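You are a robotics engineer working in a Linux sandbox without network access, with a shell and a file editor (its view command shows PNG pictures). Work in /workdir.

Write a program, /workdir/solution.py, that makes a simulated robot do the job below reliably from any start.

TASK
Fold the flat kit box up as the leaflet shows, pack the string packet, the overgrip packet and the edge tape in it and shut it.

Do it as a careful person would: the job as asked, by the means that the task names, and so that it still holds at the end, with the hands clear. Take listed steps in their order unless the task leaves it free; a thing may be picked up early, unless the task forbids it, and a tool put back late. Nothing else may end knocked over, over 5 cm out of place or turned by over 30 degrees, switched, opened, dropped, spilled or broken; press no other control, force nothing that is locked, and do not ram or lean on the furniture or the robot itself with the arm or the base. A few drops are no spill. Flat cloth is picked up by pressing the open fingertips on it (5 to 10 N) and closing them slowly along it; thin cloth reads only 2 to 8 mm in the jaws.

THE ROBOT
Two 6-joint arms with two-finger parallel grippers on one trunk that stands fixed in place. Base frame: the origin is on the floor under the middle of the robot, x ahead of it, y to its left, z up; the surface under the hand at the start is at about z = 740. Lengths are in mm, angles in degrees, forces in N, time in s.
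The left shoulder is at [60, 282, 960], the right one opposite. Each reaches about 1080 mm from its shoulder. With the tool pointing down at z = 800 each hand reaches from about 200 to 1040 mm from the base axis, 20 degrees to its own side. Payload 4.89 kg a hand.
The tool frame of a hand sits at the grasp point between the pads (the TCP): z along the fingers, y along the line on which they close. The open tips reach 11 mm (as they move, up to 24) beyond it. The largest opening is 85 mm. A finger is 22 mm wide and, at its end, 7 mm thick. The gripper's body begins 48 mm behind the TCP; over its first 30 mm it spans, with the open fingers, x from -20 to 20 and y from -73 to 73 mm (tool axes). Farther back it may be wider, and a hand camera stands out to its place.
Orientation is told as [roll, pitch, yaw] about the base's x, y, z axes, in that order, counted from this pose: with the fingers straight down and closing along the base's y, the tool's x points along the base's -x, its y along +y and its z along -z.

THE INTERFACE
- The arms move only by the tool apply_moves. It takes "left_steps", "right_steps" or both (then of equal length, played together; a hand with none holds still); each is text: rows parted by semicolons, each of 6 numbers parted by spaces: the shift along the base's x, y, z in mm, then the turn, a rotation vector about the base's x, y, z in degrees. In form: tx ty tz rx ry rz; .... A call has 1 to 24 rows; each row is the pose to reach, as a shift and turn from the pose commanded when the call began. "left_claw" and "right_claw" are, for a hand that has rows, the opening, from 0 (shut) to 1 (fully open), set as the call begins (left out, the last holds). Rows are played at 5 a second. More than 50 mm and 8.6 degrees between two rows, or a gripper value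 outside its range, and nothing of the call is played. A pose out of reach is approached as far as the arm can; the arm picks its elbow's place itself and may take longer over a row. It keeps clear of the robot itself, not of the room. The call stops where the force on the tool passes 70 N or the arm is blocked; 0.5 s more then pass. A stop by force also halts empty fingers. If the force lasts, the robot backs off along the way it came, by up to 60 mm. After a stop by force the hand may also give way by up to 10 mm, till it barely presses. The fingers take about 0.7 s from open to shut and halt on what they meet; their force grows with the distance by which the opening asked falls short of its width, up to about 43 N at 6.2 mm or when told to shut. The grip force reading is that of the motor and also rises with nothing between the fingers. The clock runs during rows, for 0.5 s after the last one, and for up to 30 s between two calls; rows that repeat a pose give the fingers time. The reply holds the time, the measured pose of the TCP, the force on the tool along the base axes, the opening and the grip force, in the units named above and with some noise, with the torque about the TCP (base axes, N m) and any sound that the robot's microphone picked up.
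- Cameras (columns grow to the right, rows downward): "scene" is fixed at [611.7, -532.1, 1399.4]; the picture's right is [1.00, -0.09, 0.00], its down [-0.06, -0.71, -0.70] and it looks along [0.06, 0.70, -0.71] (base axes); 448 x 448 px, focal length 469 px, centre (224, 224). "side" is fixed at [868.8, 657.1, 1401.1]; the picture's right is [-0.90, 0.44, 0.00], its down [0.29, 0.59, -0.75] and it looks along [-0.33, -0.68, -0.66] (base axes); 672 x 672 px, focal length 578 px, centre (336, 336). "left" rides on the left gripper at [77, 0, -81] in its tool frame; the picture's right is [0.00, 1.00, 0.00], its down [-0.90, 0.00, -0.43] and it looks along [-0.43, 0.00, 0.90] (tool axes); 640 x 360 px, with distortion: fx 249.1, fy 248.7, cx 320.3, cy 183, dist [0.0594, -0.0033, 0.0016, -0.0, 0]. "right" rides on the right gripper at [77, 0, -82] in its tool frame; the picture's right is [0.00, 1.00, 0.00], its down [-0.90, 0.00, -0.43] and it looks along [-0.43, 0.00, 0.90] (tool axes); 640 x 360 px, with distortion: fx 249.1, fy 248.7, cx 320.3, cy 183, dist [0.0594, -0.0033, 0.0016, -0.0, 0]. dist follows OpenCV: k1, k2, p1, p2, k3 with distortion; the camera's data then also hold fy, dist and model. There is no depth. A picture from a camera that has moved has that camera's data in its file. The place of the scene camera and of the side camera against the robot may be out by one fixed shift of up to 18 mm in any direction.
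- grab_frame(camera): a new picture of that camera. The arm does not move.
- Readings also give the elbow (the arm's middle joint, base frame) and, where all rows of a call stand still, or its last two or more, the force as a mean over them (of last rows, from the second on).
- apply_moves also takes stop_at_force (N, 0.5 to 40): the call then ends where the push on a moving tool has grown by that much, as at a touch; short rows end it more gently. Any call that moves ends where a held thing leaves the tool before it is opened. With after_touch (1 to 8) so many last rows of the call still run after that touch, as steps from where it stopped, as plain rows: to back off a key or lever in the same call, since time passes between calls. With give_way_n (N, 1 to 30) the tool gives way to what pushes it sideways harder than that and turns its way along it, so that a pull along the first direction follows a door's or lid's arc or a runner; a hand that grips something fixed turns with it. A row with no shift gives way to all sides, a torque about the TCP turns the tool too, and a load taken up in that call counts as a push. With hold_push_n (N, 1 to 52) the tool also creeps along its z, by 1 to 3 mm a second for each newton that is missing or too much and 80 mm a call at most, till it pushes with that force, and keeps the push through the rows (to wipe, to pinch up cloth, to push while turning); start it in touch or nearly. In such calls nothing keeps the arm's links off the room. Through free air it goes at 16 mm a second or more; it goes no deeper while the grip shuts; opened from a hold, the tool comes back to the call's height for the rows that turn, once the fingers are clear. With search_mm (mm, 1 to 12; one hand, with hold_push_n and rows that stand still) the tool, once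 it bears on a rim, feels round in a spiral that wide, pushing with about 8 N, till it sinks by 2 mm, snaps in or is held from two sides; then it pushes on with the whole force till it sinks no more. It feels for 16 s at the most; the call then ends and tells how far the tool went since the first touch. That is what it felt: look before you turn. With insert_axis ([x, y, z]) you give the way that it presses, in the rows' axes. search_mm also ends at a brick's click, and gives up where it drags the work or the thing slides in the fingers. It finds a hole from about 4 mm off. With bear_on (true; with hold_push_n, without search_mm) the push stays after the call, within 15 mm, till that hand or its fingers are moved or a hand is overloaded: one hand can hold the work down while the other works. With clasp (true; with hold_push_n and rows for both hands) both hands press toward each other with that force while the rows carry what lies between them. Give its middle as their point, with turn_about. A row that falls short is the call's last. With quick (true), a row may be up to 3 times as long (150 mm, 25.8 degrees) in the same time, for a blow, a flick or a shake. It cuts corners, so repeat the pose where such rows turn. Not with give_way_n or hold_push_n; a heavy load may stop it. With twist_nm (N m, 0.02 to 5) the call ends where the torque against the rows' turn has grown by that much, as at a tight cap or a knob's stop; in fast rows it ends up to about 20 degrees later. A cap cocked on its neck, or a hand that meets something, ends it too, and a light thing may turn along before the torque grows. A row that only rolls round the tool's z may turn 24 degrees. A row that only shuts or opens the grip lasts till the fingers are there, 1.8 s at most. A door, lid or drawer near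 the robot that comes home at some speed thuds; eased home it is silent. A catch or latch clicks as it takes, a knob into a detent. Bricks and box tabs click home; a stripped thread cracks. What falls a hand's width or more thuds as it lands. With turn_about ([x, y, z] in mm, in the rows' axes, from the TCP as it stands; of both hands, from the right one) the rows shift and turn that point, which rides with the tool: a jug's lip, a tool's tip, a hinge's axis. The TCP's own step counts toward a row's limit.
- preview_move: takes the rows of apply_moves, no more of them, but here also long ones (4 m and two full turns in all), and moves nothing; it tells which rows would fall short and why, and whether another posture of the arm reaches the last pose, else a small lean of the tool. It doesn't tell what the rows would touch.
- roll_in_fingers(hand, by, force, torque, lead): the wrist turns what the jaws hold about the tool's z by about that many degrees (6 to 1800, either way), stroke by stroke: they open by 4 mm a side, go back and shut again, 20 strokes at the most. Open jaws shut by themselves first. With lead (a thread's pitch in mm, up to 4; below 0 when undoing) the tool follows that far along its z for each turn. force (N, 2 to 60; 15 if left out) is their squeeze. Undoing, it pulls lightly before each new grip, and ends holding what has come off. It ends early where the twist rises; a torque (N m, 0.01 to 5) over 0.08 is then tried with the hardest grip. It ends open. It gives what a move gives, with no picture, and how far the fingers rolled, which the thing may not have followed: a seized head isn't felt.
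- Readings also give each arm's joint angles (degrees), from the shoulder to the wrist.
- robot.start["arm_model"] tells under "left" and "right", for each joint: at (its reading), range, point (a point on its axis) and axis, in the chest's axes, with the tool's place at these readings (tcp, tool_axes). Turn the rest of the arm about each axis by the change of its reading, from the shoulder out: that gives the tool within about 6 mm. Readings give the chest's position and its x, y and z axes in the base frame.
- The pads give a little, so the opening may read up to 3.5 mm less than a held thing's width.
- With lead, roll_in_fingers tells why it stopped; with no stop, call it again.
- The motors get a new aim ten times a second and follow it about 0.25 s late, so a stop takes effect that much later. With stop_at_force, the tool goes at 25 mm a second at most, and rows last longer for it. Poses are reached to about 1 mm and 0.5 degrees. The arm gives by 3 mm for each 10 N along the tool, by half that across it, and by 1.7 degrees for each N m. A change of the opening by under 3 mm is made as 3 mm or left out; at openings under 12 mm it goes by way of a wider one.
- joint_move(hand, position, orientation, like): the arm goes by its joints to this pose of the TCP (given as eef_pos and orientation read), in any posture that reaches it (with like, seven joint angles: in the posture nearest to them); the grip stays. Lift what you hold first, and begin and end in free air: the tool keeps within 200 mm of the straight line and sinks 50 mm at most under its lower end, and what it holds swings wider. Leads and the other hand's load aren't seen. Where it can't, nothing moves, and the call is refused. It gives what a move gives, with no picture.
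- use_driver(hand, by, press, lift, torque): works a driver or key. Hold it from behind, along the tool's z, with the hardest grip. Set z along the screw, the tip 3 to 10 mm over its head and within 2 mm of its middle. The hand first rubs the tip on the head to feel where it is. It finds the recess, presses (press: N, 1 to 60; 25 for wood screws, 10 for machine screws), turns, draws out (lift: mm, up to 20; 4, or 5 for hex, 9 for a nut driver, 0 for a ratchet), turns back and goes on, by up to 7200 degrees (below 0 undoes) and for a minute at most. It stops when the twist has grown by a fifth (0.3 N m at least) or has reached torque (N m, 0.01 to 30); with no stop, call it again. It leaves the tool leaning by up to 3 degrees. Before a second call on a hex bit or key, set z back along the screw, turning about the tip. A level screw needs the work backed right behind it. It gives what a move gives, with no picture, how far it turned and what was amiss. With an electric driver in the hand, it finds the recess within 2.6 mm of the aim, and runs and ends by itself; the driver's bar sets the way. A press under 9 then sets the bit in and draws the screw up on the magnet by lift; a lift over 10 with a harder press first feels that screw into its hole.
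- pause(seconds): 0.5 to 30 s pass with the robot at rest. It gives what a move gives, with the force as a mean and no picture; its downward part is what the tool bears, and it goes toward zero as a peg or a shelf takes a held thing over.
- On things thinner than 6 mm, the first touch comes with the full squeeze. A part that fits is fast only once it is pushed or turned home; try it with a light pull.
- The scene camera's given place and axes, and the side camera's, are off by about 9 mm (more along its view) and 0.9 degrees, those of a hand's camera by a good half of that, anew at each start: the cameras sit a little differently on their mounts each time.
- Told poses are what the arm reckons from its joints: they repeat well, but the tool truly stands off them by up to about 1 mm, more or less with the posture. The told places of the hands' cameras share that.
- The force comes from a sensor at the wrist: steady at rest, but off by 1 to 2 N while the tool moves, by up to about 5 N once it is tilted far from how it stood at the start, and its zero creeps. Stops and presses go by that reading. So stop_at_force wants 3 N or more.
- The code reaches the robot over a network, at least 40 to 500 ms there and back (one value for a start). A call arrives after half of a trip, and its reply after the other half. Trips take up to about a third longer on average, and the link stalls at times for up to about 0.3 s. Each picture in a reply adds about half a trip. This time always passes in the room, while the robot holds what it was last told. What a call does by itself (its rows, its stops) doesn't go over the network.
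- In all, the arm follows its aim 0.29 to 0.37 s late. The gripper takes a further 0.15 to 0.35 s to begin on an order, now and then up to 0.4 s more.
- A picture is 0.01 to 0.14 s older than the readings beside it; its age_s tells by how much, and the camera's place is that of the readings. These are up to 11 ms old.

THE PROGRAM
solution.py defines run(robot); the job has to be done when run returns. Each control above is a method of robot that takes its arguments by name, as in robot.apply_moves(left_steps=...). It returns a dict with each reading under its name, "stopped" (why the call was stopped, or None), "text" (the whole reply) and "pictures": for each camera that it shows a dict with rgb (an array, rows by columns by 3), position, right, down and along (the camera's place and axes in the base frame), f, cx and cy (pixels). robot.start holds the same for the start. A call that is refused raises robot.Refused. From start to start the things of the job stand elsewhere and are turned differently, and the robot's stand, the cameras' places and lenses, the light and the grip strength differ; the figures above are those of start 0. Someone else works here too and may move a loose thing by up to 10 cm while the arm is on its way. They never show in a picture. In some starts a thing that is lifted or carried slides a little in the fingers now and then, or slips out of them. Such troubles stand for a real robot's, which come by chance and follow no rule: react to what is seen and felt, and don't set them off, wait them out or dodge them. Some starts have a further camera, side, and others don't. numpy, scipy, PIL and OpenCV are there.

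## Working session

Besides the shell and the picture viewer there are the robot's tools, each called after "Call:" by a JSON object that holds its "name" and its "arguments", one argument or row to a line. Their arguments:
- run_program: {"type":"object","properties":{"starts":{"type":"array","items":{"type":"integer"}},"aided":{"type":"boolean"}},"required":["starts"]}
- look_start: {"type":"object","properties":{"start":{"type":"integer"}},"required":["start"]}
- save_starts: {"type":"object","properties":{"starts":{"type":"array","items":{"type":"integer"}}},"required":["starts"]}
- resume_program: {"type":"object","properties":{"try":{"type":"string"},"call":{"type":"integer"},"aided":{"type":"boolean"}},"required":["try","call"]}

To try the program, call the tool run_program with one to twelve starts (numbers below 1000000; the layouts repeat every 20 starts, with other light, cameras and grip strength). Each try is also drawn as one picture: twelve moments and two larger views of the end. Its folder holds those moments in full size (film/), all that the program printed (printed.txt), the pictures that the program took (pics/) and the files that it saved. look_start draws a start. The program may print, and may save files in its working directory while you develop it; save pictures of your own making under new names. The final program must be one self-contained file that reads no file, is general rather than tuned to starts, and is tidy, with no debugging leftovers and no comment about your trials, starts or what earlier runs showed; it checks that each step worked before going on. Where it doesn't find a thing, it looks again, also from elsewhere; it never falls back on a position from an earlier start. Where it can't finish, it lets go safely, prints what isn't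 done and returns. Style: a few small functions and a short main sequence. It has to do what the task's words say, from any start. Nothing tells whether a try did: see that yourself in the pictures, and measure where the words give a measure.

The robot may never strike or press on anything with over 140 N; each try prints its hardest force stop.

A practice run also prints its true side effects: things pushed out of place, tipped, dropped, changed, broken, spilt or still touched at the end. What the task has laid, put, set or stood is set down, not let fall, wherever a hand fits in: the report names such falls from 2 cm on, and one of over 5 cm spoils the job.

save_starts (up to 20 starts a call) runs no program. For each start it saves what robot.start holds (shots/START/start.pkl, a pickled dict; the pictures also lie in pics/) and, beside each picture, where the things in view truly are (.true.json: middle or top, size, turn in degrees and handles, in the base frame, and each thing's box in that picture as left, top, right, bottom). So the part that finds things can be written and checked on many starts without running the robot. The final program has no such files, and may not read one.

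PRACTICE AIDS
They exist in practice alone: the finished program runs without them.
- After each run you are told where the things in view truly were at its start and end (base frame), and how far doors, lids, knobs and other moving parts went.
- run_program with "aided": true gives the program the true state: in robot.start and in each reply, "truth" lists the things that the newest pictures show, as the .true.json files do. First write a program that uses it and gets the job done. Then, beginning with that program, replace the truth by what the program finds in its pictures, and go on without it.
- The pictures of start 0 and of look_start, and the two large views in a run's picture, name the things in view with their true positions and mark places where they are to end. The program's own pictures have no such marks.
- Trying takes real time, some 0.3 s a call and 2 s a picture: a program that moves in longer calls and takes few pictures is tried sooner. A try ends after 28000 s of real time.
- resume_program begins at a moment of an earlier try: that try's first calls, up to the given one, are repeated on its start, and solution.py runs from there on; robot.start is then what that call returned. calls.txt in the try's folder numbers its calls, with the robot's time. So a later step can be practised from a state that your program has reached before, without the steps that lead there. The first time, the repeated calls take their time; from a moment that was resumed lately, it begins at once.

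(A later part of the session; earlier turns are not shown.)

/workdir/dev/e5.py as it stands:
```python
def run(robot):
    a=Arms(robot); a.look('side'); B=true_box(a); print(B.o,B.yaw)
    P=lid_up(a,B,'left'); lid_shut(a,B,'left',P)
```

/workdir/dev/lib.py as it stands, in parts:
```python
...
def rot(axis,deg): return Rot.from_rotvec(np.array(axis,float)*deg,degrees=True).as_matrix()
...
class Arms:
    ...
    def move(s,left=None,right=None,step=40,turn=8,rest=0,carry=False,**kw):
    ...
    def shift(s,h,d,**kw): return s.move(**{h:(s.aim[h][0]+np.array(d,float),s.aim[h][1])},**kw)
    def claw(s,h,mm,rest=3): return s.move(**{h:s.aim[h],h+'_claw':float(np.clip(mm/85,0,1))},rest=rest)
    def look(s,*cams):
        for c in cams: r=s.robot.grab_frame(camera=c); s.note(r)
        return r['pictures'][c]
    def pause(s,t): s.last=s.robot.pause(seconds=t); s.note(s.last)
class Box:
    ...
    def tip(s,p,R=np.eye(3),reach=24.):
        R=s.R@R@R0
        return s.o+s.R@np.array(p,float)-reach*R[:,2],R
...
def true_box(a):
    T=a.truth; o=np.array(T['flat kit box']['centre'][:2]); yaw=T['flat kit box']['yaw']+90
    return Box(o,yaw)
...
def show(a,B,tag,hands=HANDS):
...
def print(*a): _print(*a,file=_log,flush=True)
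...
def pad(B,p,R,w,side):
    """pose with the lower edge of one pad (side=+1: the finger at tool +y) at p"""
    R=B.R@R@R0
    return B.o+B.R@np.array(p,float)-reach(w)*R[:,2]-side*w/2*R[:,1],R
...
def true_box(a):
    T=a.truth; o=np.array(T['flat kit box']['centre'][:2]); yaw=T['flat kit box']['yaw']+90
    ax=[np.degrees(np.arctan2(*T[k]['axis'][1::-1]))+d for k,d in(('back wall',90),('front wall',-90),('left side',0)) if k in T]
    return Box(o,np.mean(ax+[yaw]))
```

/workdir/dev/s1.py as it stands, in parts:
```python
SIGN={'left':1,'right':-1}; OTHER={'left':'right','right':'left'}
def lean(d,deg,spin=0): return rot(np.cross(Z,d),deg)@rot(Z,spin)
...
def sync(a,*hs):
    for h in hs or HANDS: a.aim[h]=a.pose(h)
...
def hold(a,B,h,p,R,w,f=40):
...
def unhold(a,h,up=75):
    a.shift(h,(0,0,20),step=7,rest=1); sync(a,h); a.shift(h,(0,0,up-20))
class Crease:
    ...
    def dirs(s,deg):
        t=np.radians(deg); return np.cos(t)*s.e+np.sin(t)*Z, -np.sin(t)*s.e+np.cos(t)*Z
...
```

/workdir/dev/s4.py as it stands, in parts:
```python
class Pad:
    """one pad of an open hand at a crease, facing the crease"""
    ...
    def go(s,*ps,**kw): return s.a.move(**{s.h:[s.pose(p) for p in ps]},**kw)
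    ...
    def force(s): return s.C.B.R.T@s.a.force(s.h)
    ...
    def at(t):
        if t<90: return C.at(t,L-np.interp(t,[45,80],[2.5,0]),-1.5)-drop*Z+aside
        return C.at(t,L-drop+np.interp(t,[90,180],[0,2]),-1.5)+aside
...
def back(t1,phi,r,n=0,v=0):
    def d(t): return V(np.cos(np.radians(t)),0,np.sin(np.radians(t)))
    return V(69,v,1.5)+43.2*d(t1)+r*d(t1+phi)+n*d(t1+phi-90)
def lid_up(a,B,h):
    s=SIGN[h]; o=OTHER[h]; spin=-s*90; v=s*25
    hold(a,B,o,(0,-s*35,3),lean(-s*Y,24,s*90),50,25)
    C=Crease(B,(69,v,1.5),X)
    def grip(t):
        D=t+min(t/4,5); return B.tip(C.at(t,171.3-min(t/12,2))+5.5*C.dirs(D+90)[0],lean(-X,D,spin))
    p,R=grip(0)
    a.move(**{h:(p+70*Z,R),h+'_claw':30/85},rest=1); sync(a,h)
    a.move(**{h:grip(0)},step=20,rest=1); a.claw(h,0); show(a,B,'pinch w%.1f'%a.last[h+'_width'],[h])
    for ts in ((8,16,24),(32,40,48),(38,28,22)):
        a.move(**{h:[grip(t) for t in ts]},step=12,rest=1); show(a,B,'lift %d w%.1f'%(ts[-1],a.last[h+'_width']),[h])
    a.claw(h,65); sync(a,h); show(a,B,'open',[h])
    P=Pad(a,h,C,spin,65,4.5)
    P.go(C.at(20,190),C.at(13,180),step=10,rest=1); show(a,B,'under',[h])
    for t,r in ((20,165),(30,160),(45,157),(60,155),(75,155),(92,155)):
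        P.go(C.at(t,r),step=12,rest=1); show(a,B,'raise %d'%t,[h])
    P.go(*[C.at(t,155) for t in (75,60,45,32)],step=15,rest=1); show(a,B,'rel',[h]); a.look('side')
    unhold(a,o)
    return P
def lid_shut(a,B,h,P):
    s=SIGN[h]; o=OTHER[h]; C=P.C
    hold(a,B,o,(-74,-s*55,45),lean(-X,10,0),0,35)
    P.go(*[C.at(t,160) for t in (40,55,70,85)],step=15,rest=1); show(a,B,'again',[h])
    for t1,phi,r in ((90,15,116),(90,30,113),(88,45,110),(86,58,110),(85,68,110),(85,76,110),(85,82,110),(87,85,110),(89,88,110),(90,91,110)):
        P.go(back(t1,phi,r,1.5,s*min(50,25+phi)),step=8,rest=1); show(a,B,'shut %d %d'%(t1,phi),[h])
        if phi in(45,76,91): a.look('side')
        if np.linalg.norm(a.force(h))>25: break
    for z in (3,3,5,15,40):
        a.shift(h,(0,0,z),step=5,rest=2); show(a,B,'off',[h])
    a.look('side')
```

Call:
{"name": "resume_program", "arguments": {
  "try": "runs/022_start0",
  "call": 226,
  "aided": true
}}

```text
start 0: the program ran to its end; ended at 609 s after 50 calls; force stops 0; side effects: kit box roll is still touched; picture: runs/024_start0/film.png
truly, at the start (base frame, mm): flat kit box middle [560.0, 107.0, 741.0], turned -99.0 degrees; string packet middle [609.0, 364.0, 748.0], turned -127.0 degrees; flat kit box inside top [562.0, 107.0, 743.0], turned -99.0 degrees; overgrip packet middle [600.0, -195.0, 749.0], turned -121.0 degrees; edge tape middle [686.0, -179.0, 749.0], turned -91.0 degrees; flat kit box left side middle [580.0, 224.0, 741.0], turned to 0.0 degrees (shut 90.0, open 0.0); flat kit box left back ear middle [669.0, 209.0, 741.0], turned to 0.0 degrees (shut 90.0, open 0.0); flat kit box left front ear middle [488.0, 239.0, 741.0], turned to -0.0 degrees (shut 90.0, open 0.0); flat kit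 box left lid wing middle [755.0, 185.0, 741.0], turned to 0.0 degrees (shut 90.0, open 0.0); flat kit box back wall middle [650.0, 92.0, 741.0], turned to -0.0 degrees (shut 90.0, open 0.0); flat kit box front wall middle [471.0, 122.0, 741.0], turned to -0.0 degrees (shut 90.0, open 0.0); flat kit box wall top middle [446.0, 126.0, 741.0], turned to -0.0 degrees (shut 90.0, open 0.0); flat kit box right side middle [541.0, -9.0, 741.0], turned to 0.0 degrees (shut 90.0, open 0.0); flat kit box lid middle [734.0, 78.0, 741.0], turned to 0.0 degrees (shut 90.0, open 0.0); flat kit box right back ear middle [630.0, -24.0, 741.0], turned to 0.0 degrees (shut 90.0, open 0.0); flat kit box inner wall middle [422.0, 130.0, 741.0], turned to 0.0 degrees (shut 90.0, open 0.0)
truly, at the end (base frame, mm): flat kit box middle [560.0, 105.0, 742.0], turned -104.0 degrees; string packet middle [609.0, 364.0, 748.0], turned -127.0 degrees; flat kit box inside top [561.0, 105.0, 743.0], turned -104.0 degrees; overgrip packet middle [600.0, -195.0, 749.0], turned -121.0 degrees; edge tape middle [686.0, -179.0, 749.0], turned -91.0 degrees; flat kit box wall top middle [496.0, 120.0, 785.0], turned to 88.9 degrees (shut 90.0, open 0.0); flat kit box front wall middle [492.0, 121.0, 763.0], turned to 89.7 degrees (shut 90.0, open 0.0); flat kit box inner wall middle [499.0, 119.0, 763.0], turned to 90.1 degrees (shut 90.0, open 0.0); flat kit box right side middle [537.0, 11.0, 763.0], turned to 89.1 degrees (shut 90.0, open 0.0); flat kit box left side middle [582.0, 199.0, 764.0], turned to 89.1 degrees (shut 90.0, open 0.0); flat kit box right back ear middle [607.0, 19.0, 764.0], turned to 89.2 degrees (shut 90.0, open 0.0); flat kit box left back ear middle [641.0, 160.0, 764.0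], turned to 87.5 degrees (shut 90.0, open 0.0); flat kit box back wall middle [647.0, 84.0, 747.0], turned to 12.4 degrees (shut 90.0, open 0.0); flat kit box right lid wing middle [706.0, -25.0, 782.0], turned to 91.3 degrees (shut 90.0, open 0.0); flat kit box lid middle [729.0, 64.0, 766.0], turned to -0.1 degrees (shut 90.0, open 0.0); flat kit box left lid wing middle [749.0, 154.0, 782.0], turned to 90.5 degrees (shut 90.0, open 0.0)
truly, parts that move: flat kit box left side turns from 90 (shut) to 0 (open) degrees: 0 at the start, 0 to 89.1 on the way, 89.1 at the end; flat kit box left back ear turns from 90 (shut) to 0 (open) degrees: 0 at the start, 0 to 87.6 on the way, 87.5 at the end; flat kit box left front ear turns from 90 (shut) to 0 (open) degrees: -0 at the start, -0 to -0 on the way, -0 at the end; flat kit box left lid wing turns from 90 (shut) to 0 (open) degrees: 0 at the start, 0 to 90.6 on the way, 90.5 at the end; flat kit box back wall turns from 90 (shut) to 0 (open) degrees: -0 at the start, -0.3 to 37.9 on the way, 12.4 at the end; flat kit box front wall turns from 90 (shut) to 0 (open) degrees: -0 at the start, -0 to 90.4 on the way, 89.7 at the end; flat kit box wall top turns from 90 (shut) to 0 (open) degrees: -0 at the start, -0 to 89.2 on the way, 88.9 at the end; flat kit box right side turns from 90 (shut) to 0 (open) degrees: 0 at the start, 0 to 89.1 on the way, 89.1 at the end
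```

```bash
cd /workdir && ./lg; ./crop 024 'pics/*side.png' 200 220 520 520 480 3
```

```text
runs/024_start0
[559. 104. 740.] -13.931450876676905
pinch w2.8 t530 l (239.4 25.0 7.2) F(0.7 1.2 -0.1) | RS=89 LBE=87.6 RBE=89.2 FW=89.3 WT=89 IW=90 LW=90.6 RW=91.4 FL=90 [559.0, 104.0, 741.0] -104.0 
lift 24 w2.8 t533 l (221.1 24.9 75.1) F(3.0 -0.3 -1.3) | BW=14.4 LID=12.8 FL=92 
lift 48 w2.8 t536 l (178.1 25.0 130.4) F(1.4 -1.4 -2.5) | BW=37.9 
lift 22 w2.8 t538 l (224.2 25.2 70.7) F(2.4 -0.3 0.4) | BW=19.3 LID=3.9 FL=94.4 
open t541 l (223.5 24.9 70.4) F(0.5 0.0 -0.2) | BW=11.5 LID=-0.4 FL=92.1 
under t544 l (211.1 24.9 38.4) F(-0.6 0.4 0.4) |  
raise 20 t545 l (191.2 25.1 54.0) F(2.5 1.4 -0.2) | BW=14.1 LID=0.7 FL=111.2 
raise 30 t547 l (174.7 25.1 77.7) F(-0.3 0.3 -0.7) | BW=12.4 FL=95.8 
raise 45 t549 l (146.6 25.3 108.3) F(0.1 -0.1 -0.5) | LS=89 FL=92.1 
raise 60 t551 l (113.4 25.0 131.3) F(0.3 -0.1 -0.3) |  
raise 75 t553 l (76.2 25.1 147.2) F(-0.1 0.6 -0.5) |  
raise 92 t556 l (30.4 25.4 152.1) F(0.5 -0.1 -0.5) |  
rel t559 l (167.0 25.2 78.6) F(-0.1 0.6 -0.1) |  
again t579 l (49.4 24.9 157.6) F(0.3 0.2 -0.7) | FW=90.3 [559.0, 104.0, 742.0] -104.0 
shut 90 15 t582 l (6.7 39.2 153.3) F(1.1 0.2 -0.1) |  
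shut 90 30 t584 l (-19.7 49.6 140.2) F(0.1 0.0 0.0) |  
shut 88 45 t586 l (-36.5 49.6 122.8) F(-0.1 0.7 -0.3) |  
shut 86 58 t588 l (-49.7 49.5 106.9) F(0.4 0.3 -0.1) |  
shut 85 68 t590 l (-58.3 49.6 92.4) F(0.1 0.7 0.1) |  [559.0, 105.0, 742.0] -104.0 
shut 85 76 t591 l (-64.0 49.2 78.4) F(0.3 0.3 -0.1) |  
shut 85 82 t593 l (-67.6 49.2 67.4) F(-0.3 0.5 0.0) |  
shut 87 85 t595 l (-70.5 49.3 58.3) F(-0.4 0.3 -0.1) |  [560.0, 105.0, 742.0] -104.0 
shut 89 88 t597 l (-73.4 49.5 48.8) F(-0.1 0.5 0.2) |  
shut 90 91 t598 l (-74.6 49.3 40.7) F(0.2 0.3 -0.6) |  
off t600 l (-74.6 49.1 43.7) F(-0.5 0.5 -0.4) |  
off t602 l (-74.4 49.6 47.2) F(-0.4 0.3 0.0) |  
off t603 l (-74.2 49.5 52.1) F(0.3 0.1 -0.6) |  
off t605 l (-74.0 49.1 66.6) F(0.0 0.3 -0.6) |  
off t608 l (-74.3 49.3 106.5) F(-0.3 0.1 -0.9) |  
['278_side.png', '301_side.png', '314_side.png', '319_side.png', '324_side.png', '330_side.png']
```

View /workdir/pics/t.png

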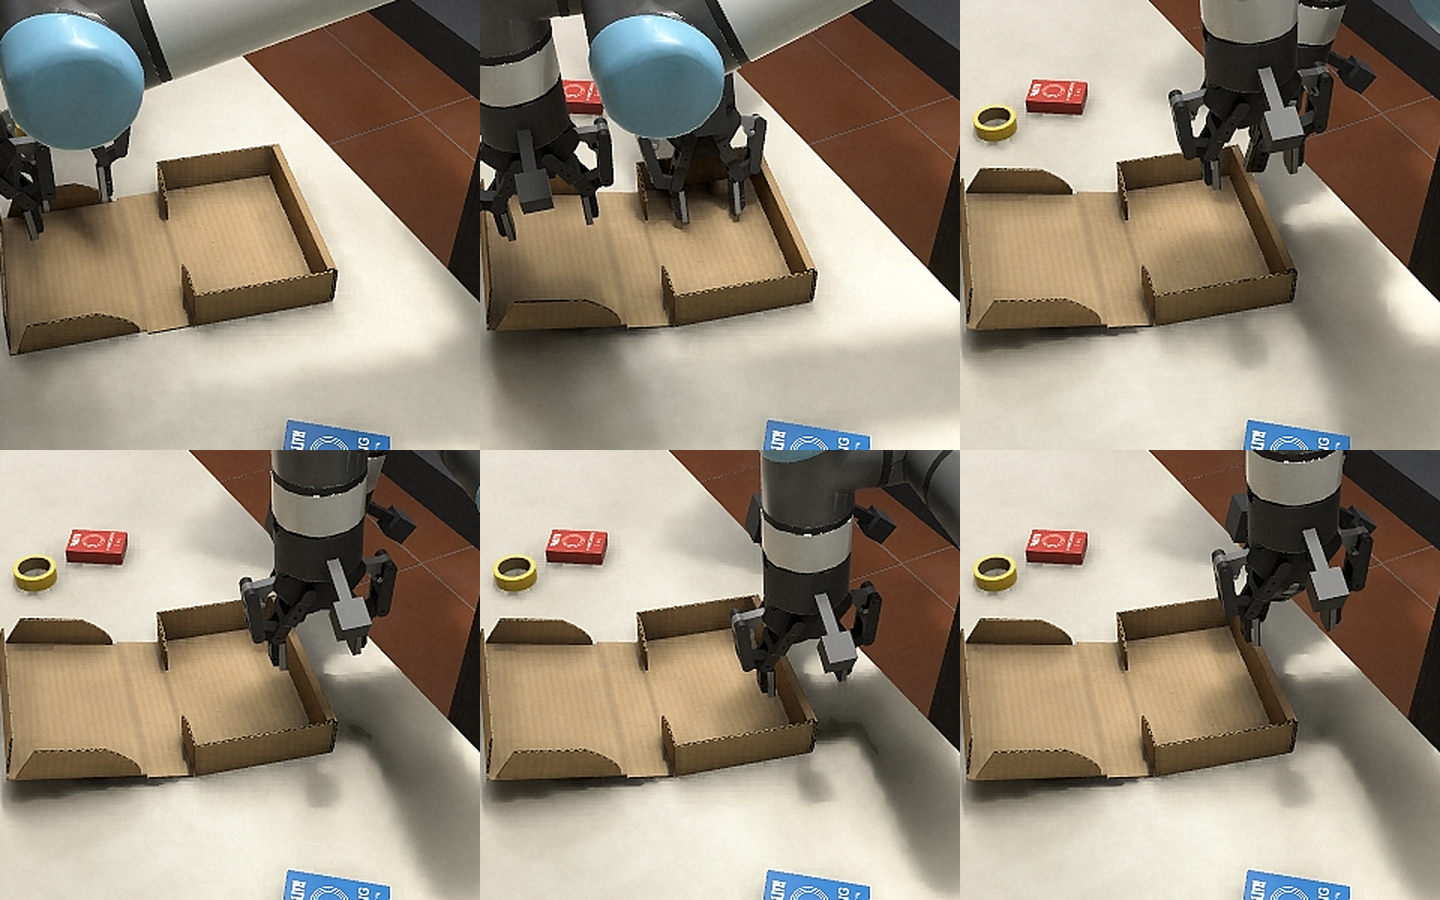

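```bash
cd /workdir
python3 - <<'E'
s=open('dev/s4.py').read()
i=s.index('def lid_up'); j=s.index('def lid_shut')
s=s[:i]+'''def lid_up(a,B,h):
    s=SIGN[h]; o=OTHER[h]; spin=-s*90; v=s*25
    hold(a,B,o,(0,-s*35,3),lean(-s*Y,24,s*90),50,25)
    C=Crease(B,(69,v,1.5),X)
    def grip(t):
        D=np.interp(t,[0,20,95],[0,20,35]); phi=np.interp(t,[0,20,60,95],[0,8,4,0])
        return B.tip(back(t-phi*.75,phi,128.1,0,v)+5.5*C.dirs(D+90)[0],lean(-X,D,spin))
    p,R=grip(0)
    a.move(**{h:(p+70*Z,R),h+'_claw':30/85},rest=1); sync(a,h)
    a.move(**{h:grip(0)},step=20,rest=1); a.claw(h,0); show(a,B,'pinch w%.1f'%a.last[h+'_width'],[h])
    for ts in ((8,16,24),(32,40,48),(56,64,72),(80,88,95),(80,65,50)):
        a.move(**{h:[grip(t) for t in ts]},step=12,rest=1); show(a,B,'lift %d w%.1f'%(ts[-1],a.last[h+'_width']),[h])
        if ts[-1]==95: a.look('side')
    a.claw(h,65); sync(a,h); show(a,B,'open',[h])
    a.shift(h,(0,0,70)); show(a,B,'off',[h]); a.look('side')
    P=Pad(a,h,C,spin,65,4.5)
    P.go(C.at(45,240),C.at(30,215),C.at(25,185),step=20,rest=1); show(a,B,'under',[h])
    unhold(a,o)
    return P
'''+s[j:]
s=s.replace("for t in (40,55,70,85)]","for t in (32,40,55,70,85)]")
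open('dev/s4.py','w').write(s)
E
./mk s1 s2 s4 e5
```

```text
(no output)
```

Call:
{"name": "resume_program", "arguments": {
  "try": "runs/022_start0",
  "call": 226,
  "aided": true
}}

```text
start 0: the program ran to its end; ended at 603 s after 47 calls; force stops 0; side effects: kit box roll is still touched; kit box lid is still touched; picture: runs/025_start0/film.png
truly, at the start (base frame, mm): flat kit box middle [560.0, 107.0, 741.0], turned -99.0 degrees; string packet middle [609.0, 364.0, 748.0], turned -127.0 degrees; flat kit box inside top [562.0, 107.0, 743.0], turned -99.0 degrees; overgrip packet middle [600.0, -195.0, 749.0], turned -121.0 degrees; edge tape middle [686.0, -179.0, 749.0], turned -91.0 degrees; flat kit box left side middle [580.0, 224.0, 741.0], turned to 0.0 degrees (shut 90.0, open 0.0); flat kit box left back ear middle [669.0, 209.0, 741.0], turned to 0.0 degrees (shut 90.0, open 0.0); flat kit box left front ear middle [488.0, 239.0, 741.0], turned to -0.0 degrees (shut 90.0, open 0.0); flat kit box left lid wing middle [755.0, 185.0, 741.0], turned to 0.0 degrees (shut 90.0, open 0.0); flat kit box back wall middle [650.0, 92.0, 741.0], turned to -0.0 degrees (shut 90.0, open 0.0); flat kit box front wall middle [471.0, 122.0, 741.0], turned to -0.0 degrees (shut 90.0, open 0.0); flat kit box wall top middle [446.0, 126.0, 741.0], turned to -0.0 degrees (shut 90.0, open 0.0); flat kit box right side middle [541.0, -9.0, 741.0], turned to 0.0 degrees (shut 90.0, open 0.0); flat kit box lid middle [734.0, 78.0, 741.0], turned to 0.0 degrees (shut 90.0, open 0.0); flat kit box right back ear middle [630.0, -24.0, 741.0], turned to 0.0 degrees (shut 90.0, open 0.0); flat kit box inner wall middle [422.0, 130.0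, 741.0], turned to 0.0 degrees (shut 90.0, open 0.0)
truly, at the end (base frame, mm): flat kit box middle [550.0, 117.0, 741.0], turned -94.0 degrees; string packet middle [609.0, 364.0, 748.0], turned -127.0 degrees; flat kit box inside top [551.0, 117.0, 743.0], turned -94.0 degrees; overgrip packet middle [600.0, -195.0, 749.0], turned -121.0 degrees; edge tape middle [686.0, -179.0, 749.0], turned -91.0 degrees; flat kit box lid flap middle [507.0, 120.0, 843.0], turned to 81.7 degrees (shut 90.0, open 0.0); flat kit box wall top middle [485.0, 121.0, 784.0], turned to 90.8 degrees (shut 90.0, open 0.0); flat kit box front wall middle [481.0, 122.0, 763.0], turned to 90.7 degrees (shut 90.0, open 0.0); flat kit box inner wall middle [488.0, 121.0, 763.0], turned to 88.3 degrees (shut 90.0, open 0.0); flat kit box right lid wing middle [554.0, 24.0, 808.0], turned to 87.2 degrees (shut 90.0, open 0.0); flat kit box left lid wing middle [566.0, 208.0, 808.0], turned to 90.5 degrees (shut 90.0, open 0.0); flat kit box right side middle [543.0, 20.0, 763.0], turned to 89.4 degrees (shut 90.0, open 0.0); flat kit box lid middle [571.0, 115.0, 820.0], turned to 63.6 degrees (shut 90.0, open 0.0); flat kit box left side middle [556.0, 213.0, 763.0], turned to 89.4 degrees (shut 90.0, open 0.0); flat kit box right back ear middle [611.0, 40.0, 763.0], turned to 89.3 degrees (shut 90.0, open 0.0); flat kit box left back ear middle [621.0, 185.0, 763.0], turned to 88.9 degrees (shut 90.0, open 0.0)
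truly, parts that move: flat kit box left side turns from 90 (shut) to 0 (open) degrees: 0 at the start, 0 to 89.4 on the way, 89.4 at the end; flat kit box left back ear turns from 90 (shut) to 0 (open) degrees: 0 at the start, 0 to 95.3 on the way, 88.9 at the end; flat kit box left front ear turns from 90 (shut) to 0 (open) degrees: -0 at the start, -0 to -0 on the way, -0 at the end; flat kit box left lid wing turns from 90 (shut) to 0 (open) degrees: 0 at the start, 0 to 90.6 on the way, 90.5 at the end; flat kit box back wall turns from 90 (shut) to 0 (open) degrees: -0 at the start, -0.2 to 90.8 on the way, 85.3 at the end; flat kit box front wall turns from 90 (shut) to 0 (open) degrees: -0 at the start, -0 to 90.7 on the way, 90.7 at the end; flat kit box wall top turns from 90 (shut) to 0 (open) degrees: -0 at the start, -0 to 90.8 on the way, 90.8 at the end; flat kit box right side turns from 90 (shut) to 0 (open) degrees: 0 at the start, 0 to 89.4 on the way, 89.4 at the end
```

```bash
cd /workdir && ./lg; ./crop 025 'pics/*side.png' 200 200 520 520 400 4
```

```text
runs/025_start0
[559. 104. 740.] -13.931450876676905
pinch w2.8 t530 l (239.4 25.0 7.2) F(0.7 1.2 -0.1) | RS=89 LBE=87.6 RBE=89.2 FW=89.3 WT=89 IW=90 LW=90.6 RW=91.4 FL=90 [559.0, 104.0, 741.0] -104.0 
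lift 24 w2.8 t533 l (222.1 25.0 75.8) F(-0.4 -1.0 -3.2) | BW=15.7 LID=11.2 FL=83.6 
lift 48 w2.8 t536 l (180.4 24.7 132.8) F(-1.5 -0.9 -4.8) | BW=40 FL=64.7 
lift 72 w3.1 t539 l (118.7 24.6 168.5) F(0.3 -0.4 -8.1) | BW=65.8 LID=8.3 FL=46.3 
lift 95 w3.1 t542 l (54.7 28.2 177.8) F(13.7 3.0 -6.0) | LBE=89.3 BW=87 LID=6.5 RW=86.3 FL=32.1 [557.0, 106.0, 742.0] -102.0 1
lift 50 w3.1 t546 l (175.4 25.0 137.8) F(-2.2 1.1 -2.7) | LBE=87.9 BW=48.9 LID=2 RW=87.2 FL=65.1 [560.0, 104.0, 741.0] -104.0 
open t549 l (176.1 24.8 137.7) F(0.3 0.1 -0.9) | LS=89 BW=38.2 LID=0.5 
off t550 l (176.1 24.5 207.5) F(0.4 -0.6 -0.9) |  [560.0, 104.0, 741.0] -103.0 
under t554 l (203.8 25.4 76.0) F(-0.1 0.1 0.4) |  
again t573 l (49.4 24.1 157.4) F(1.2 0.8 -0.4) | FW=90.6 BW=80.2 LID=5.8 [560.0, 104.0, 743.0] -103.0 1
shut 90 15 t576 l (7.1 39.5 153.6) F(1.4 0.1 -0.3) | BW=90.6 LID=12.2 [560.0, 104.0, 743.0] -103.0 2
shut 90 30 t578 l (-19.1 49.8 140.2) F(1.6 -0.4 0.5) | LID=26.9 
shut 88 45 t580 l (-36.6 49.5 123.2) F(0.8 0.3 1.3) | LBE=90.1 LID=40.3 [560.0, 105.0, 742.0] -103.0 
shut 86 58 t582 l (-49.3 49.5 107.4) F(1.0 0.2 1.4) | LID=51.1 
shut 85 68 t584 l (-55.6 49.6 95.6) F(3.9 -0.8 7.6) | FW=89.3 LID=57.8 [560.0, 105.0, 741.0] -103.0 
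shut 85 76 t586 l (-63.8 49.6 78.7) F(1.2 1.7 1.8) | LID=68.3 FL=86.7 [560.0, 105.0, 742.0] -103.0 
shut 85 82 t588 l (-66.6 49.6 69.3) F(2.6 0.1 6.5) | LID=73.4 FL=92.6 [560.0, 105.0, 741.0] -103.0 
shut 87 85 t589 l (-64.4 49.4 66.9) F(7.7 0.8 19.4) |  
shut 89 88 t591 l (-71.4 49.7 50.7) F(6.5 1.4 5.8) | LBE=95.3 FW=90.7 WT=90.8 IW=88.3 FL=94.8 [549.0, 116.0, 741.0] -94.0 
shut 90 91 t593 l (-72.5 49.2 42.9) F(5.8 1.2 5.8) |  [549.0, 117.0, 741.0] -94.0 
off t595 l (-73.3 49.3 44.8) F(3.1 -0.8 5.1) |  
off t596 l (-74.3 49.6 47.7) F(1.0 1.2 3.0) | LBE=90.6 
off t598 l (-74.7 49.6 52.1) F(-0.0 1.3 2.5) | LBE=89.5 BW=89.2 LID=74.8 FL=93.3 
off t600 l (-74.3 49.1 67.1) F(-0.5 0.5 1.2) | BW=85.3 LID=78.7 FL=88.6 
off t603 l (-73.9 49.3 106.4) F(-0.1 0.4 -0.2) | LID=63.6 FL=81.7 [550.0, 117.0, 741.0] -94.0 
['279_side.png', '293_side.png', '297_side.png', '312_side.png', '316_side.png', '321_side.png', '328_side.png']
```

View /workdir/pics/t.png

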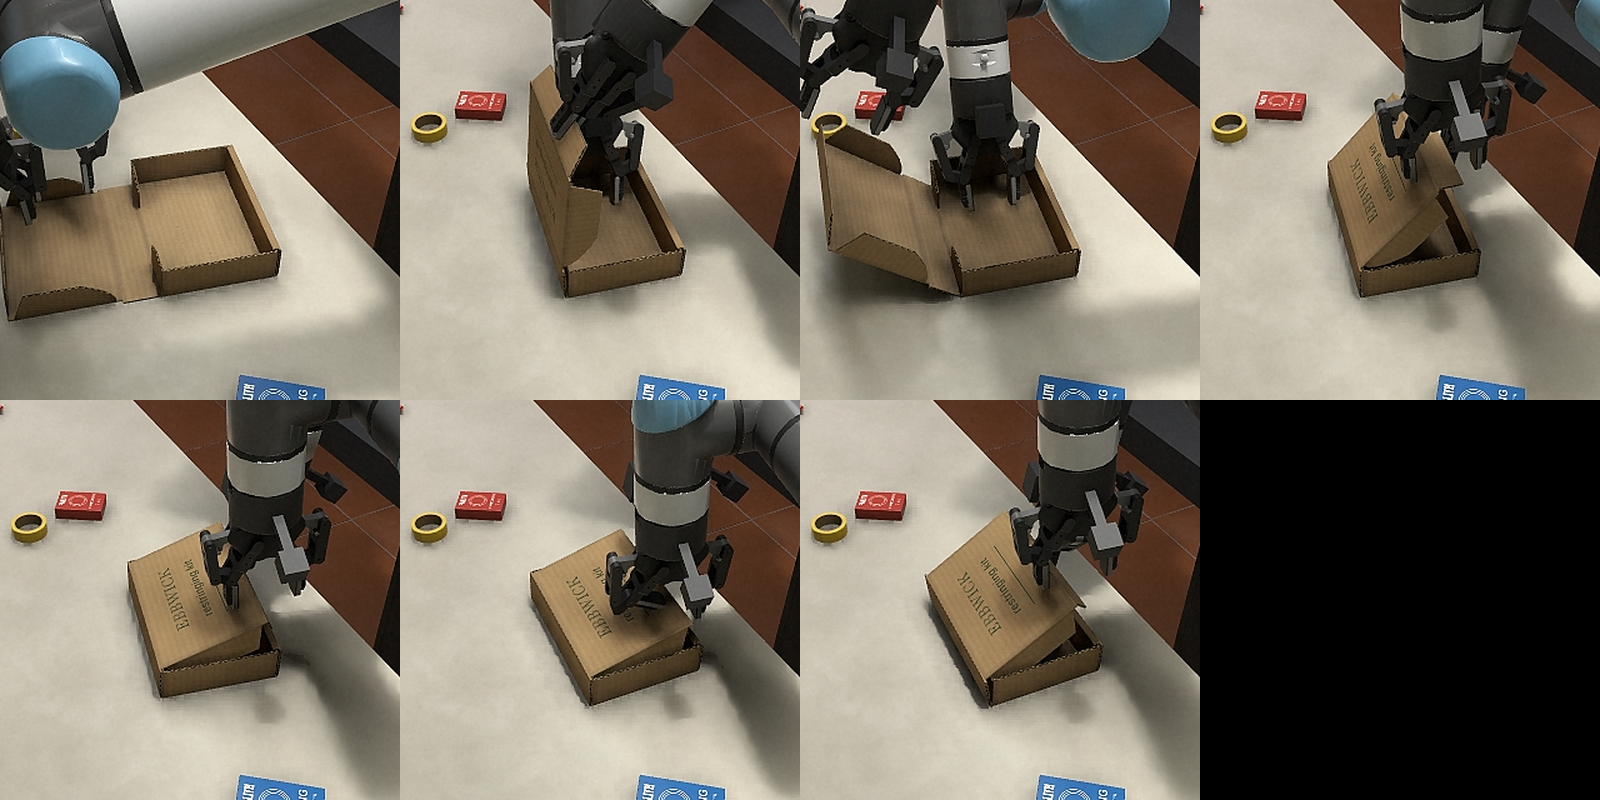

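```bash
cd /workdir
python3 - <<'E'
s=open('dev/s4.py').read()
s=s.replace("hold(a,B,o,(0,-s*35,3),lean(-s*Y,24,s*90),50,25)","hold(a,B,o,(-15,-s*35,3),lean(-s*Y,24,s*90),40,25)")
s=s.replace("((8,16,24),(32,40,48),(56,64,72),(80,88,95),(80,65,50))","((8,16,24),(32,40,48),(56,64,72),(80,88,92),(75,60,45))")
i=s.index("    P=Pad(a,h,C,spin,65,4.5)\n    P.go(C.at(45,240)")
s=s[:i]+'''    unhold(a,o); a.pause(0.5)
def lid_shut(a,B,h):
    s=SIGN[h]; o=OTHER[h]; spin=-s*90; w=45
    hold(a,B,o,(-74,-s*60,45),lean(-X,10,0)@lean(-s*Y,10),0,30)
    C=Crease(B,(69,s*40,1.5),X); P=Pad(a,h,C,spin,w,4.5)
    P.go(C.at(50,250),**{h+'_claw':w/85}); P.go(C.at(32,215),C.at(25,185),step=20,rest=1); show(a,B,'under',[h])
    P.go(*[C.at(t,160) for t in (30,40,55,70,85)],step=15,rest=1); show(a,B,'again',[h])
    def corner(t1,al,lam,d1=None,extra=0):
        if d1 is None: d1=w*np.cos(np.radians(al+lam))-1.5+extra
        return pad(B,back(t1,180-al-t1,128.1-d1,1.5,s*50),lean(-X,lam,spin),w,np.sign((rot(Z,spin)@Y)@X))
    for k in ((90,75,0,15),(90,60,5,20),(89,47,10,24),(87,35,13,None,1),(85,26,16,None,2),(84,19,18,None,2),(84,13,15,None,2),(86,8,8,None,0),(88,3,-4,38),(90,0,-6,35),(90,-1.5,-6,33)):
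        a.move(**{h:corner(*k)},step=8,rest=1); show(a,B,'shut %s'%(k,),HANDS)
        if k[1] in(26,13,3,-1.5): a.look('scene','side')
        if np.linalg.norm(a.force(h))>15: break
    for z in (3,3,5,15,40):
        a.shift(h,(0,0,z),step=5,rest=2); show(a,B,'off',[h])
    a.look('side')
'''
open('dev/s4.py','w').write(s)
open('dev/e5.py','w').write('''def run(robot):
    a=Arms(robot); a.look('side'); B=true_box(a); print(B.o,B.yaw)
    lid_up(a,B,'left'); a.look('side'); B=true_box(a); print(B.o,B.yaw); lid_shut(a,B,'left')
''')
E
./mk s1 s2 s4 e5
```

```text
(no output)
```

Call:
{"name": "resume_program", "arguments": {
  "try": "runs/022_start0",
  "call": 226,
  "aided": true
}}

```text
start 0: the program ran to its end; ended at 599 s after 43 calls; force stops 0; side effects: kit box front is still touched; kit box roll is still touched; picture: runs/026_start0/film.png
truly, at the start (base frame, mm): flat kit box middle [560.0, 107.0, 741.0], turned -99.0 degrees; string packet middle [609.0, 364.0, 748.0], turned -127.0 degrees; flat kit box inside top [562.0, 107.0, 743.0], turned -99.0 degrees; overgrip packet middle [600.0, -195.0, 749.0], turned -121.0 degrees; edge tape middle [686.0, -179.0, 749.0], turned -91.0 degrees; flat kit box left side middle [580.0, 224.0, 741.0], turned to 0.0 degrees (shut 90.0, open 0.0); flat kit box left back ear middle [669.0, 209.0, 741.0], turned to 0.0 degrees (shut 90.0, open 0.0); flat kit box left front ear middle [488.0, 239.0, 741.0], turned to -0.0 degrees (shut 90.0, open 0.0); flat kit box left lid wing middle [755.0, 185.0, 741.0], turned to 0.0 degrees (shut 90.0, open 0.0); flat kit box back wall middle [650.0, 92.0, 741.0], turned to -0.0 degrees (shut 90.0, open 0.0); flat kit box front wall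 middle [471.0, 122.0, 741.0], turned to -0.0 degrees (shut 90.0, open 0.0); flat kit box wall top middle [446.0, 126.0, 741.0], turned to -0.0 degrees (shut 90.0, open 0.0); flat kit box right side middle [541.0, -9.0, 741.0], turned to 0.0 degrees (shut 90.0, open 0.0); flat kit box lid middle [734.0, 78.0, 741.0], turned to 0.0 degrees (shut 90.0, open 0.0); flat kit box right back ear middle [630.0, -24.0, 741.0], turned to 0.0 degrees (shut 90.0, open 0.0); flat kit box inner wall middle [422.0, 130.0, 741.0], turned to 0.0 degrees (shut 90.0, open 0.0)
truly, at the end (base frame, mm): flat kit box middle [560.0, 104.0, 742.0], turned -104.0 degrees; string packet middle [609.0, 364.0, 748.0], turned -127.0 degrees; flat kit box inside top [562.0, 104.0, 744.0], turned -104.0 degrees; overgrip packet middle [600.0, -195.0, 749.0], turned -121.0 degrees; edge tape middle [686.0, -179.0, 749.0], turned -91.0 degrees; flat kit box wall top middle [495.0, 120.0, 785.0], turned to 89.1 degrees (shut 90.0, open 0.0); flat kit box front wall middle [493.0, 121.0, 763.0], turned to 89.3 degrees (shut 90.0, open 0.0); flat kit box inner wall middle [499.0, 119.0, 764.0], turned to 89.9 degrees (shut 90.0, open 0.0); flat kit box right side middle [537.0, 11.0, 764.0], turned to 89.6 degrees (shut 90.0, open 0.0); flat kit box lid flap middle [650.0, 82.0, 910.0], turned to 70.8 degrees (shut 90.0, open 0.0); flat kit box left lid wing middle [667.0, 173.0, 844.0], turned to 89.9 degrees (shut 90.0, open 0.0); flat kit box right back ear middle [607.0, 19.0, 765.0], turned to 89.6 degrees (shut 90.0, open 0.0); flat kit box left side middle [583.0, 198.0, 764.0], turned to 89.5 degrees (shut 90.0, open 0.0); flat kit box lid middle [660.0, 80.0, 839.0], turned to 35.8 degrees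 (shut 90.0, open 0.0); flat kit box right lid wing middle [623.0, -6.0, 844.0], turned to 89.9 degrees (shut 90.0, open 0.0); flat kit box left back ear middle [642.0, 159.0, 765.0], turned to 87.9 degrees (shut 90.0, open 0.0)
truly, parts that move: flat kit box left side turns from 90 (shut) to 0 (open) degrees: 0 at the start, 0 to 89.5 on the way, 89.5 at the end; flat kit box left back ear turns from 90 (shut) to 0 (open) degrees: 0 at the start, 0 to 90.1 on the way, 87.9 at the end; flat kit box left front ear turns from 90 (shut) to 0 (open) degrees: -0 at the start, -0 to -0 on the way, -0 at the end; flat kit box left lid wing turns from 90 (shut) to 0 (open) degrees: 0 at the start, 0 to 90.6 on the way, 89.9 at the end; flat kit box back wall turns from 90 (shut) to 0 (open) degrees: -0 at the start, -0.2 to 84.6 on the way, 83.7 at the end; flat kit box front wall turns from 90 (shut) to 0 (open) degrees: -0 at the start, -0 to 90.6 on the way, 89.3 at the end; flat kit box wall top turns from 90 (shut) to 0 (open) degrees: -0 at the start, -0 to 90.6 on the way, 89.1 at the end; flat kit box right side turns from 90 (shut) to 0 (open) degrees: 0 at the start, 0 to 89.6 on the way, 89.6 at the end
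```

```bash
cd /workdir && ./lg; ./crop 026 'pics/*side.png' 200 200 520 520 400 4
```

```text
runs/026_start0
[559. 104. 740.] -13.931450876676905
pinch w2.8 t530 l (239.3 23.8 7.3) F(-2.5 0.0 -0.5) | LS=89.1 RS=89.1 RBE=89.2 FW=90.2 WT=89.6 IW=90 LW=90.6 RW=91.4 FL=90 [559.0, 104.0, 741.0] -104.0 
lift 24 w2.8 t533 l (222.5 23.8 75.8) F(-0.8 0.1 -3.3) | BW=15 LID=10.4 FL=84.8 [559.0, 104.0, 742.0] -104.0 1
lift 48 w2.8 t536 l (181.0 23.9 133.9) F(-0.2 -1.0 -3.3) | BW=38.6 FL=65.5 
lift 72 w2.8 t539 l (118.5 23.8 169.3) F(1.2 -2.5 -3.0) | BW=63.5 FL=46.6 [559.0, 104.0, 742.0] -104.0 
lift 92 w3.1 t542 l (59.6 24.0 177.6) F(1.9 -2.6 -2.9) | BW=84.6 LID=8.9 FL=30.8 [559.0, 105.0, 742.0] -104.0 
lift 45 w3.1 t546 l (186.7 23.9 126.9) F(-0.6 -0.2 -1.6) | WT=90.6 BW=43.5 LID=1.8 FL=69.9 
open t548 l (187.3 23.7 127.9) F(0.3 0.1 -0.5) | BW=35.7 LID=0.5 [559.0, 105.0, 741.0] -104.0 
off t550 l (187.6 23.5 197.6) F(0.3 -0.4 -1.5) | LBE=87.9 
[558. 104. 740.] -13.922882236261518
under t571 l (213.4 40.0 79.3) F(0.6 -0.2 0.3) | WT=89.2 BW=32 FL=72 [559.0, 104.0, 742.0] -104.0 
again t575 l (59.8 40.1 160.5) F(1.0 0.7 -0.7) | BW=79.4 LID=6.4 [559.0, 104.0, 743.0] -104.0 1
shut (90, 75, 0, 15) t577 l (18.5 50.0 152.3) F(1.3 0.1 -0.2) r (-74.3 -59.2 43.9) F(-3.5 -1.8 30.7) | LBE=90 LID=11.9 [559.0, 105.0, 743.0] -104.0 2
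shut (90, 60, 5, 20) t579 l (-6.1 49.9 135.4) F(1.3 1.3 0.9) r (-73.6 -59.1 43.7) F(-2.0 -1.4 30.4) | LID=27.6 [559.0, 105.0, 742.0] -103.0 1
shut (89, 47, 10, 24) t582 l (-21.9 49.8 117.3) F(1.2 0.5 3.4) r (-73.5 -59.0 43.7) F(-1.6 -1.2 30.3) | LID=39.9 FL=70.5 [559.0, 105.0, 741.0] -103.0 
shut (87, 35, 13, None, 1) t584 l (-29.8 49.7 98.3) F(-0.4 1.1 6.1) r (-73.6 -59.0 43.8) F(-1.7 -1.3 30.2) | LBE=88.7 LID=62.9 FL=58.8 
shut (85, 26, 16, None, 2) t587 l (-35.4 49.7 87.5) F(-15.5 2.1 21.5) r (-73.3 -58.8 43.8) F(0.3 0.2 29.0) | FW=89.3 LID=66.6 RW=90.5 FL=56.8 [560.0, 104.0, 741.0] -104.0 
off t589 l (-34.1 49.8 88.1) F(-10.4 1.0 14.4) |  
off t591 l (-33.1 49.6 89.0) F(-5.6 1.2 10.1) |  [561.0, 104.0, 741.0] -104.0 
off t592 l (-31.4 49.6 91.8) F(0.3 0.8 4.4) | LID=64.3 FL=59.5 
off t594 l (-31.3 49.7 104.6) F(3.1 0.8 -0.3) | LBE=90.1 LID=48.2 FL=67.5 [560.0, 104.0, 742.0] -104.0 1
off t598 l (-31.8 50.4 145.0) F(0.2 0.0 -1.0) | LBE=87.9 LID=35.8 FL=70.8 
['279_side.png', '296_side.png', '300_side.png', '316_side.png', '323_side.png']
```

View /workdir/pics/t.png

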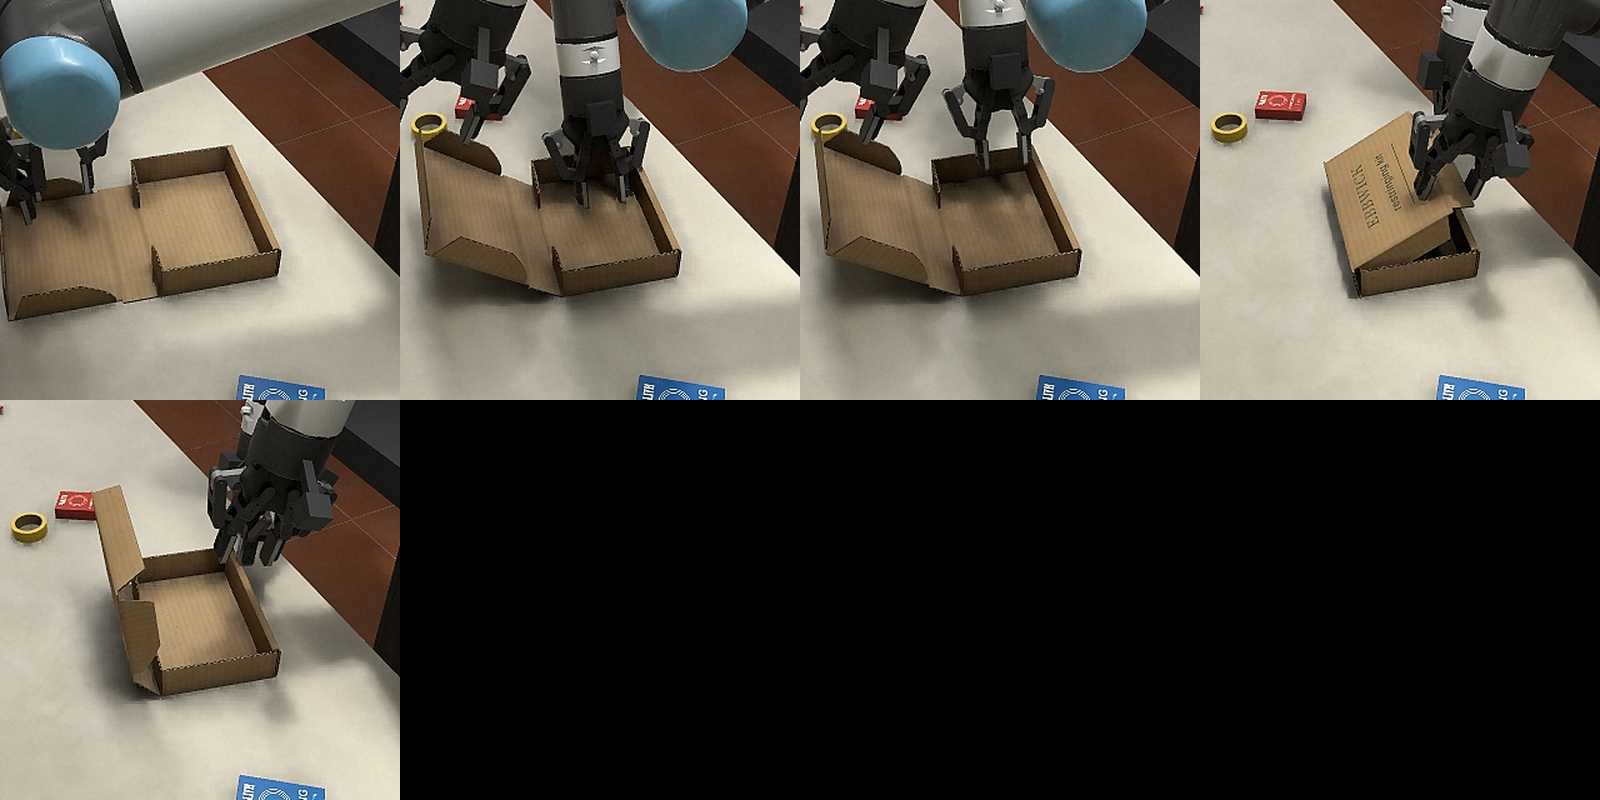

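```bash
cd /workdir
grep -n "pause\|grab" runs/026_start0/calls.txt | tail -8
python3 - <<'E'
s=open('dev/s4.py').read()
s=s.replace("spin=-s*90; w=45","spin=-s*90; w=56").replace("hold(a,B,o,(-74,-s*60,45),lean(-X,10,0)","hold(a,B,o,(-75,-s*60,45),lean(-X,12,0)")
i=s.index("    for k in ((90,75,0,15)"); j=s.index("\n",i)
s=s[:i]+"    for k in ((90,75,-8,15),(90,60,-14,20),(90,47,-20,25),(88,42,-17,40),(86,38,-13,None,2),(85,26,-1,None,2),(84,19,6,None,2),(84,13,10,None,2),(86,8,4,None,0),(88,3,-4,48),(90,0,-6,42),(90,-1.5,-6,40)):"+s[j:]
open('dev/s4.py','w').write(s)
open('dev/e5.py','w').write('''def run(robot):
    a=Arms(robot); a.look('side'); B=true_box(a); print(B.o,B.yaw); lid_shut(a,B,'left')
''')
E
./mk s1 s2 s4 e5
```

```text
199:199 451.6 s grab_frame
227:227 513.6 s grab_frame
243:243 549.8 s grab_frame
246:246 554.6 s pause
247:247 554.9 s grab_frame
261:261 586.9 s grab_frame
262:262 587.4 s grab_frame
269:269 598.6 s grab_frame
```

Call:
{"name": "resume_program", "arguments": {
  "try": "runs/026_start0",
  "call": 246,
  "aided": true
}}

```text
start 0: the program ran to its end; ended at 608 s after 35 calls; force stops 0; side effects: kit box front is still touched; kit box roll is still touched; kit box lid is still touched; picture: runs/027_start0/film.png
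truly, at the start (base frame, mm): flat kit box middle [560.0, 107.0, 741.0], turned -99.0 degrees; string packet middle [609.0, 364.0, 748.0], turned -127.0 degrees; flat kit box inside top [562.0, 107.0, 743.0], turned -99.0 degrees; overgrip packet middle [600.0, -195.0, 749.0], turned -121.0 degrees; edge tape middle [686.0, -179.0, 749.0], turned -91.0 degrees; flat kit box left side middle [580.0, 224.0, 741.0], turned to 0.0 degrees (shut 90.0, open 0.0); flat kit box left back ear middle [669.0, 209.0, 741.0], turned to 0.0 degrees (shut 90.0, open 0.0); flat kit box left front ear middle [488.0, 239.0, 741.0], turned to -0.0 degrees (shut 90.0, open 0.0); flat kit box left lid wing middle [755.0, 185.0, 741.0], turned to 0.0 degrees (shut 90.0, open 0.0); flat kit box back wall middle [650.0, 92.0, 741.0], turned to -0.0 degrees (shut 90.0, open 0.0); flat kit box front wall middle [471.0, 122.0, 741.0], turned to -0.0 degrees (shut 90.0, open 0.0); flat kit box wall top middle [446.0, 126.0, 741.0], turned to -0.0 degrees (shut 90.0, open 0.0); flat kit box right side middle [541.0, -9.0, 741.0], turned to 0.0 degrees (shut 90.0, open 0.0); flat kit box lid middle [734.0, 78.0, 741.0], turned to 0.0 degrees (shut 90.0, open 0.0); flat kit box right back ear middle [630.0, -24.0, 741.0], turned to 0.0 degrees (shut 90.0, open 0.0); flat kit box inner wall middle [422.0, 130.0, 741.0], turned to 0.0 degrees (shut 90.0, open 0.0)
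truly, at the end (base frame, mm): flat kit box middle [559.0, 105.0, 742.0], turned -103.0 degrees; string packet middle [609.0, 364.0, 748.0], turned -127.0 degrees; flat kit box inside top [561.0, 105.0, 744.0], turned -103.0 degrees; overgrip packet middle [600.0, -195.0, 749.0], turned -121.0 degrees; edge tape middle [686.0, -179.0, 749.0], turned -91.0 degrees; flat kit box lid flap middle [518.0, 115.0, 845.0], turned to 81.8 degrees (shut 90.0, open 0.0); flat kit box wall top middle [494.0, 120.0, 785.0], turned to 89.2 degrees (shut 90.0, open 0.0); flat kit box front wall middle [491.0, 121.0, 763.0], turned to 89.3 degrees (shut 90.0, open 0.0); flat kit box inner wall middle [498.0, 119.0, 763.0], turned to 89.9 degrees (shut 90.0, open 0.0); flat kit box left lid wing middle [591.0, 192.0, 810.0], turned to 90.5 degrees (shut 90.0, open 0.0); flat kit box right lid wing middle [549.0, 13.0, 810.0], turned to 91.3 degrees (shut 90.0, open 0.0); flat kit box right side middle [536.0, 11.0, 764.0], turned to 89.1 degrees (shut 90.0, open 0.0); flat kit box lid middle [581.0, 100.0, 822.0], turned to 64.3 degrees (shut 90.0, open 0.0); flat kit box left side middle [581.0, 199.0, 764.0], turned to 89.1 degrees (shut 90.0, open 0.0); flat kit box right back ear middle [606.0, 19.0, 765.0], turned to 88.8 degrees (shut 90.0, open 0.0); flat kit box left back ear middle [640.0, 160.0, 765.0], turned to 88.8 degrees (shut 90.0, open 0.0)
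truly, parts that move: flat kit box left side turns from 90 (shut) to 0 (open) degrees: 0 at the start, 0 to 89.2 on the way, 89.1 at the end; flat kit box left back ear turns from 90 (shut) to 0 (open) degrees: 0 at the start, 0 to 90.1 on the way, 88.8 at the end; flat kit box left front ear turns from 90 (shut) to 0 (open) degrees: -0 at the start, -0 to -0 on the way, -0 at the end; flat kit box left lid wing turns from 90 (shut) to 0 (open) degrees: 0 at the start, 0 to 90.6 on the way, 90.5 at the end; flat kit box back wall turns from 90 (shut) to 0 (open) degrees: -0 at the start, -0.2 to 90.6 on the way, 85.4 at the end; flat kit box front wall turns from 90 (shut) to 0 (open) degrees: -0 at the start, -0 to 90.6 on the way, 89.3 at the end; flat kit box wall top turns from 90 (shut) to 0 (open) degrees: -0 at the start, -0 to 90.6 on the way, 89.2 at the end; flat kit box right side turns from 90 (shut) to 0 (open) degrees: 0 at the start, 0 to 89.2 on the way, 89.1 at the end
```

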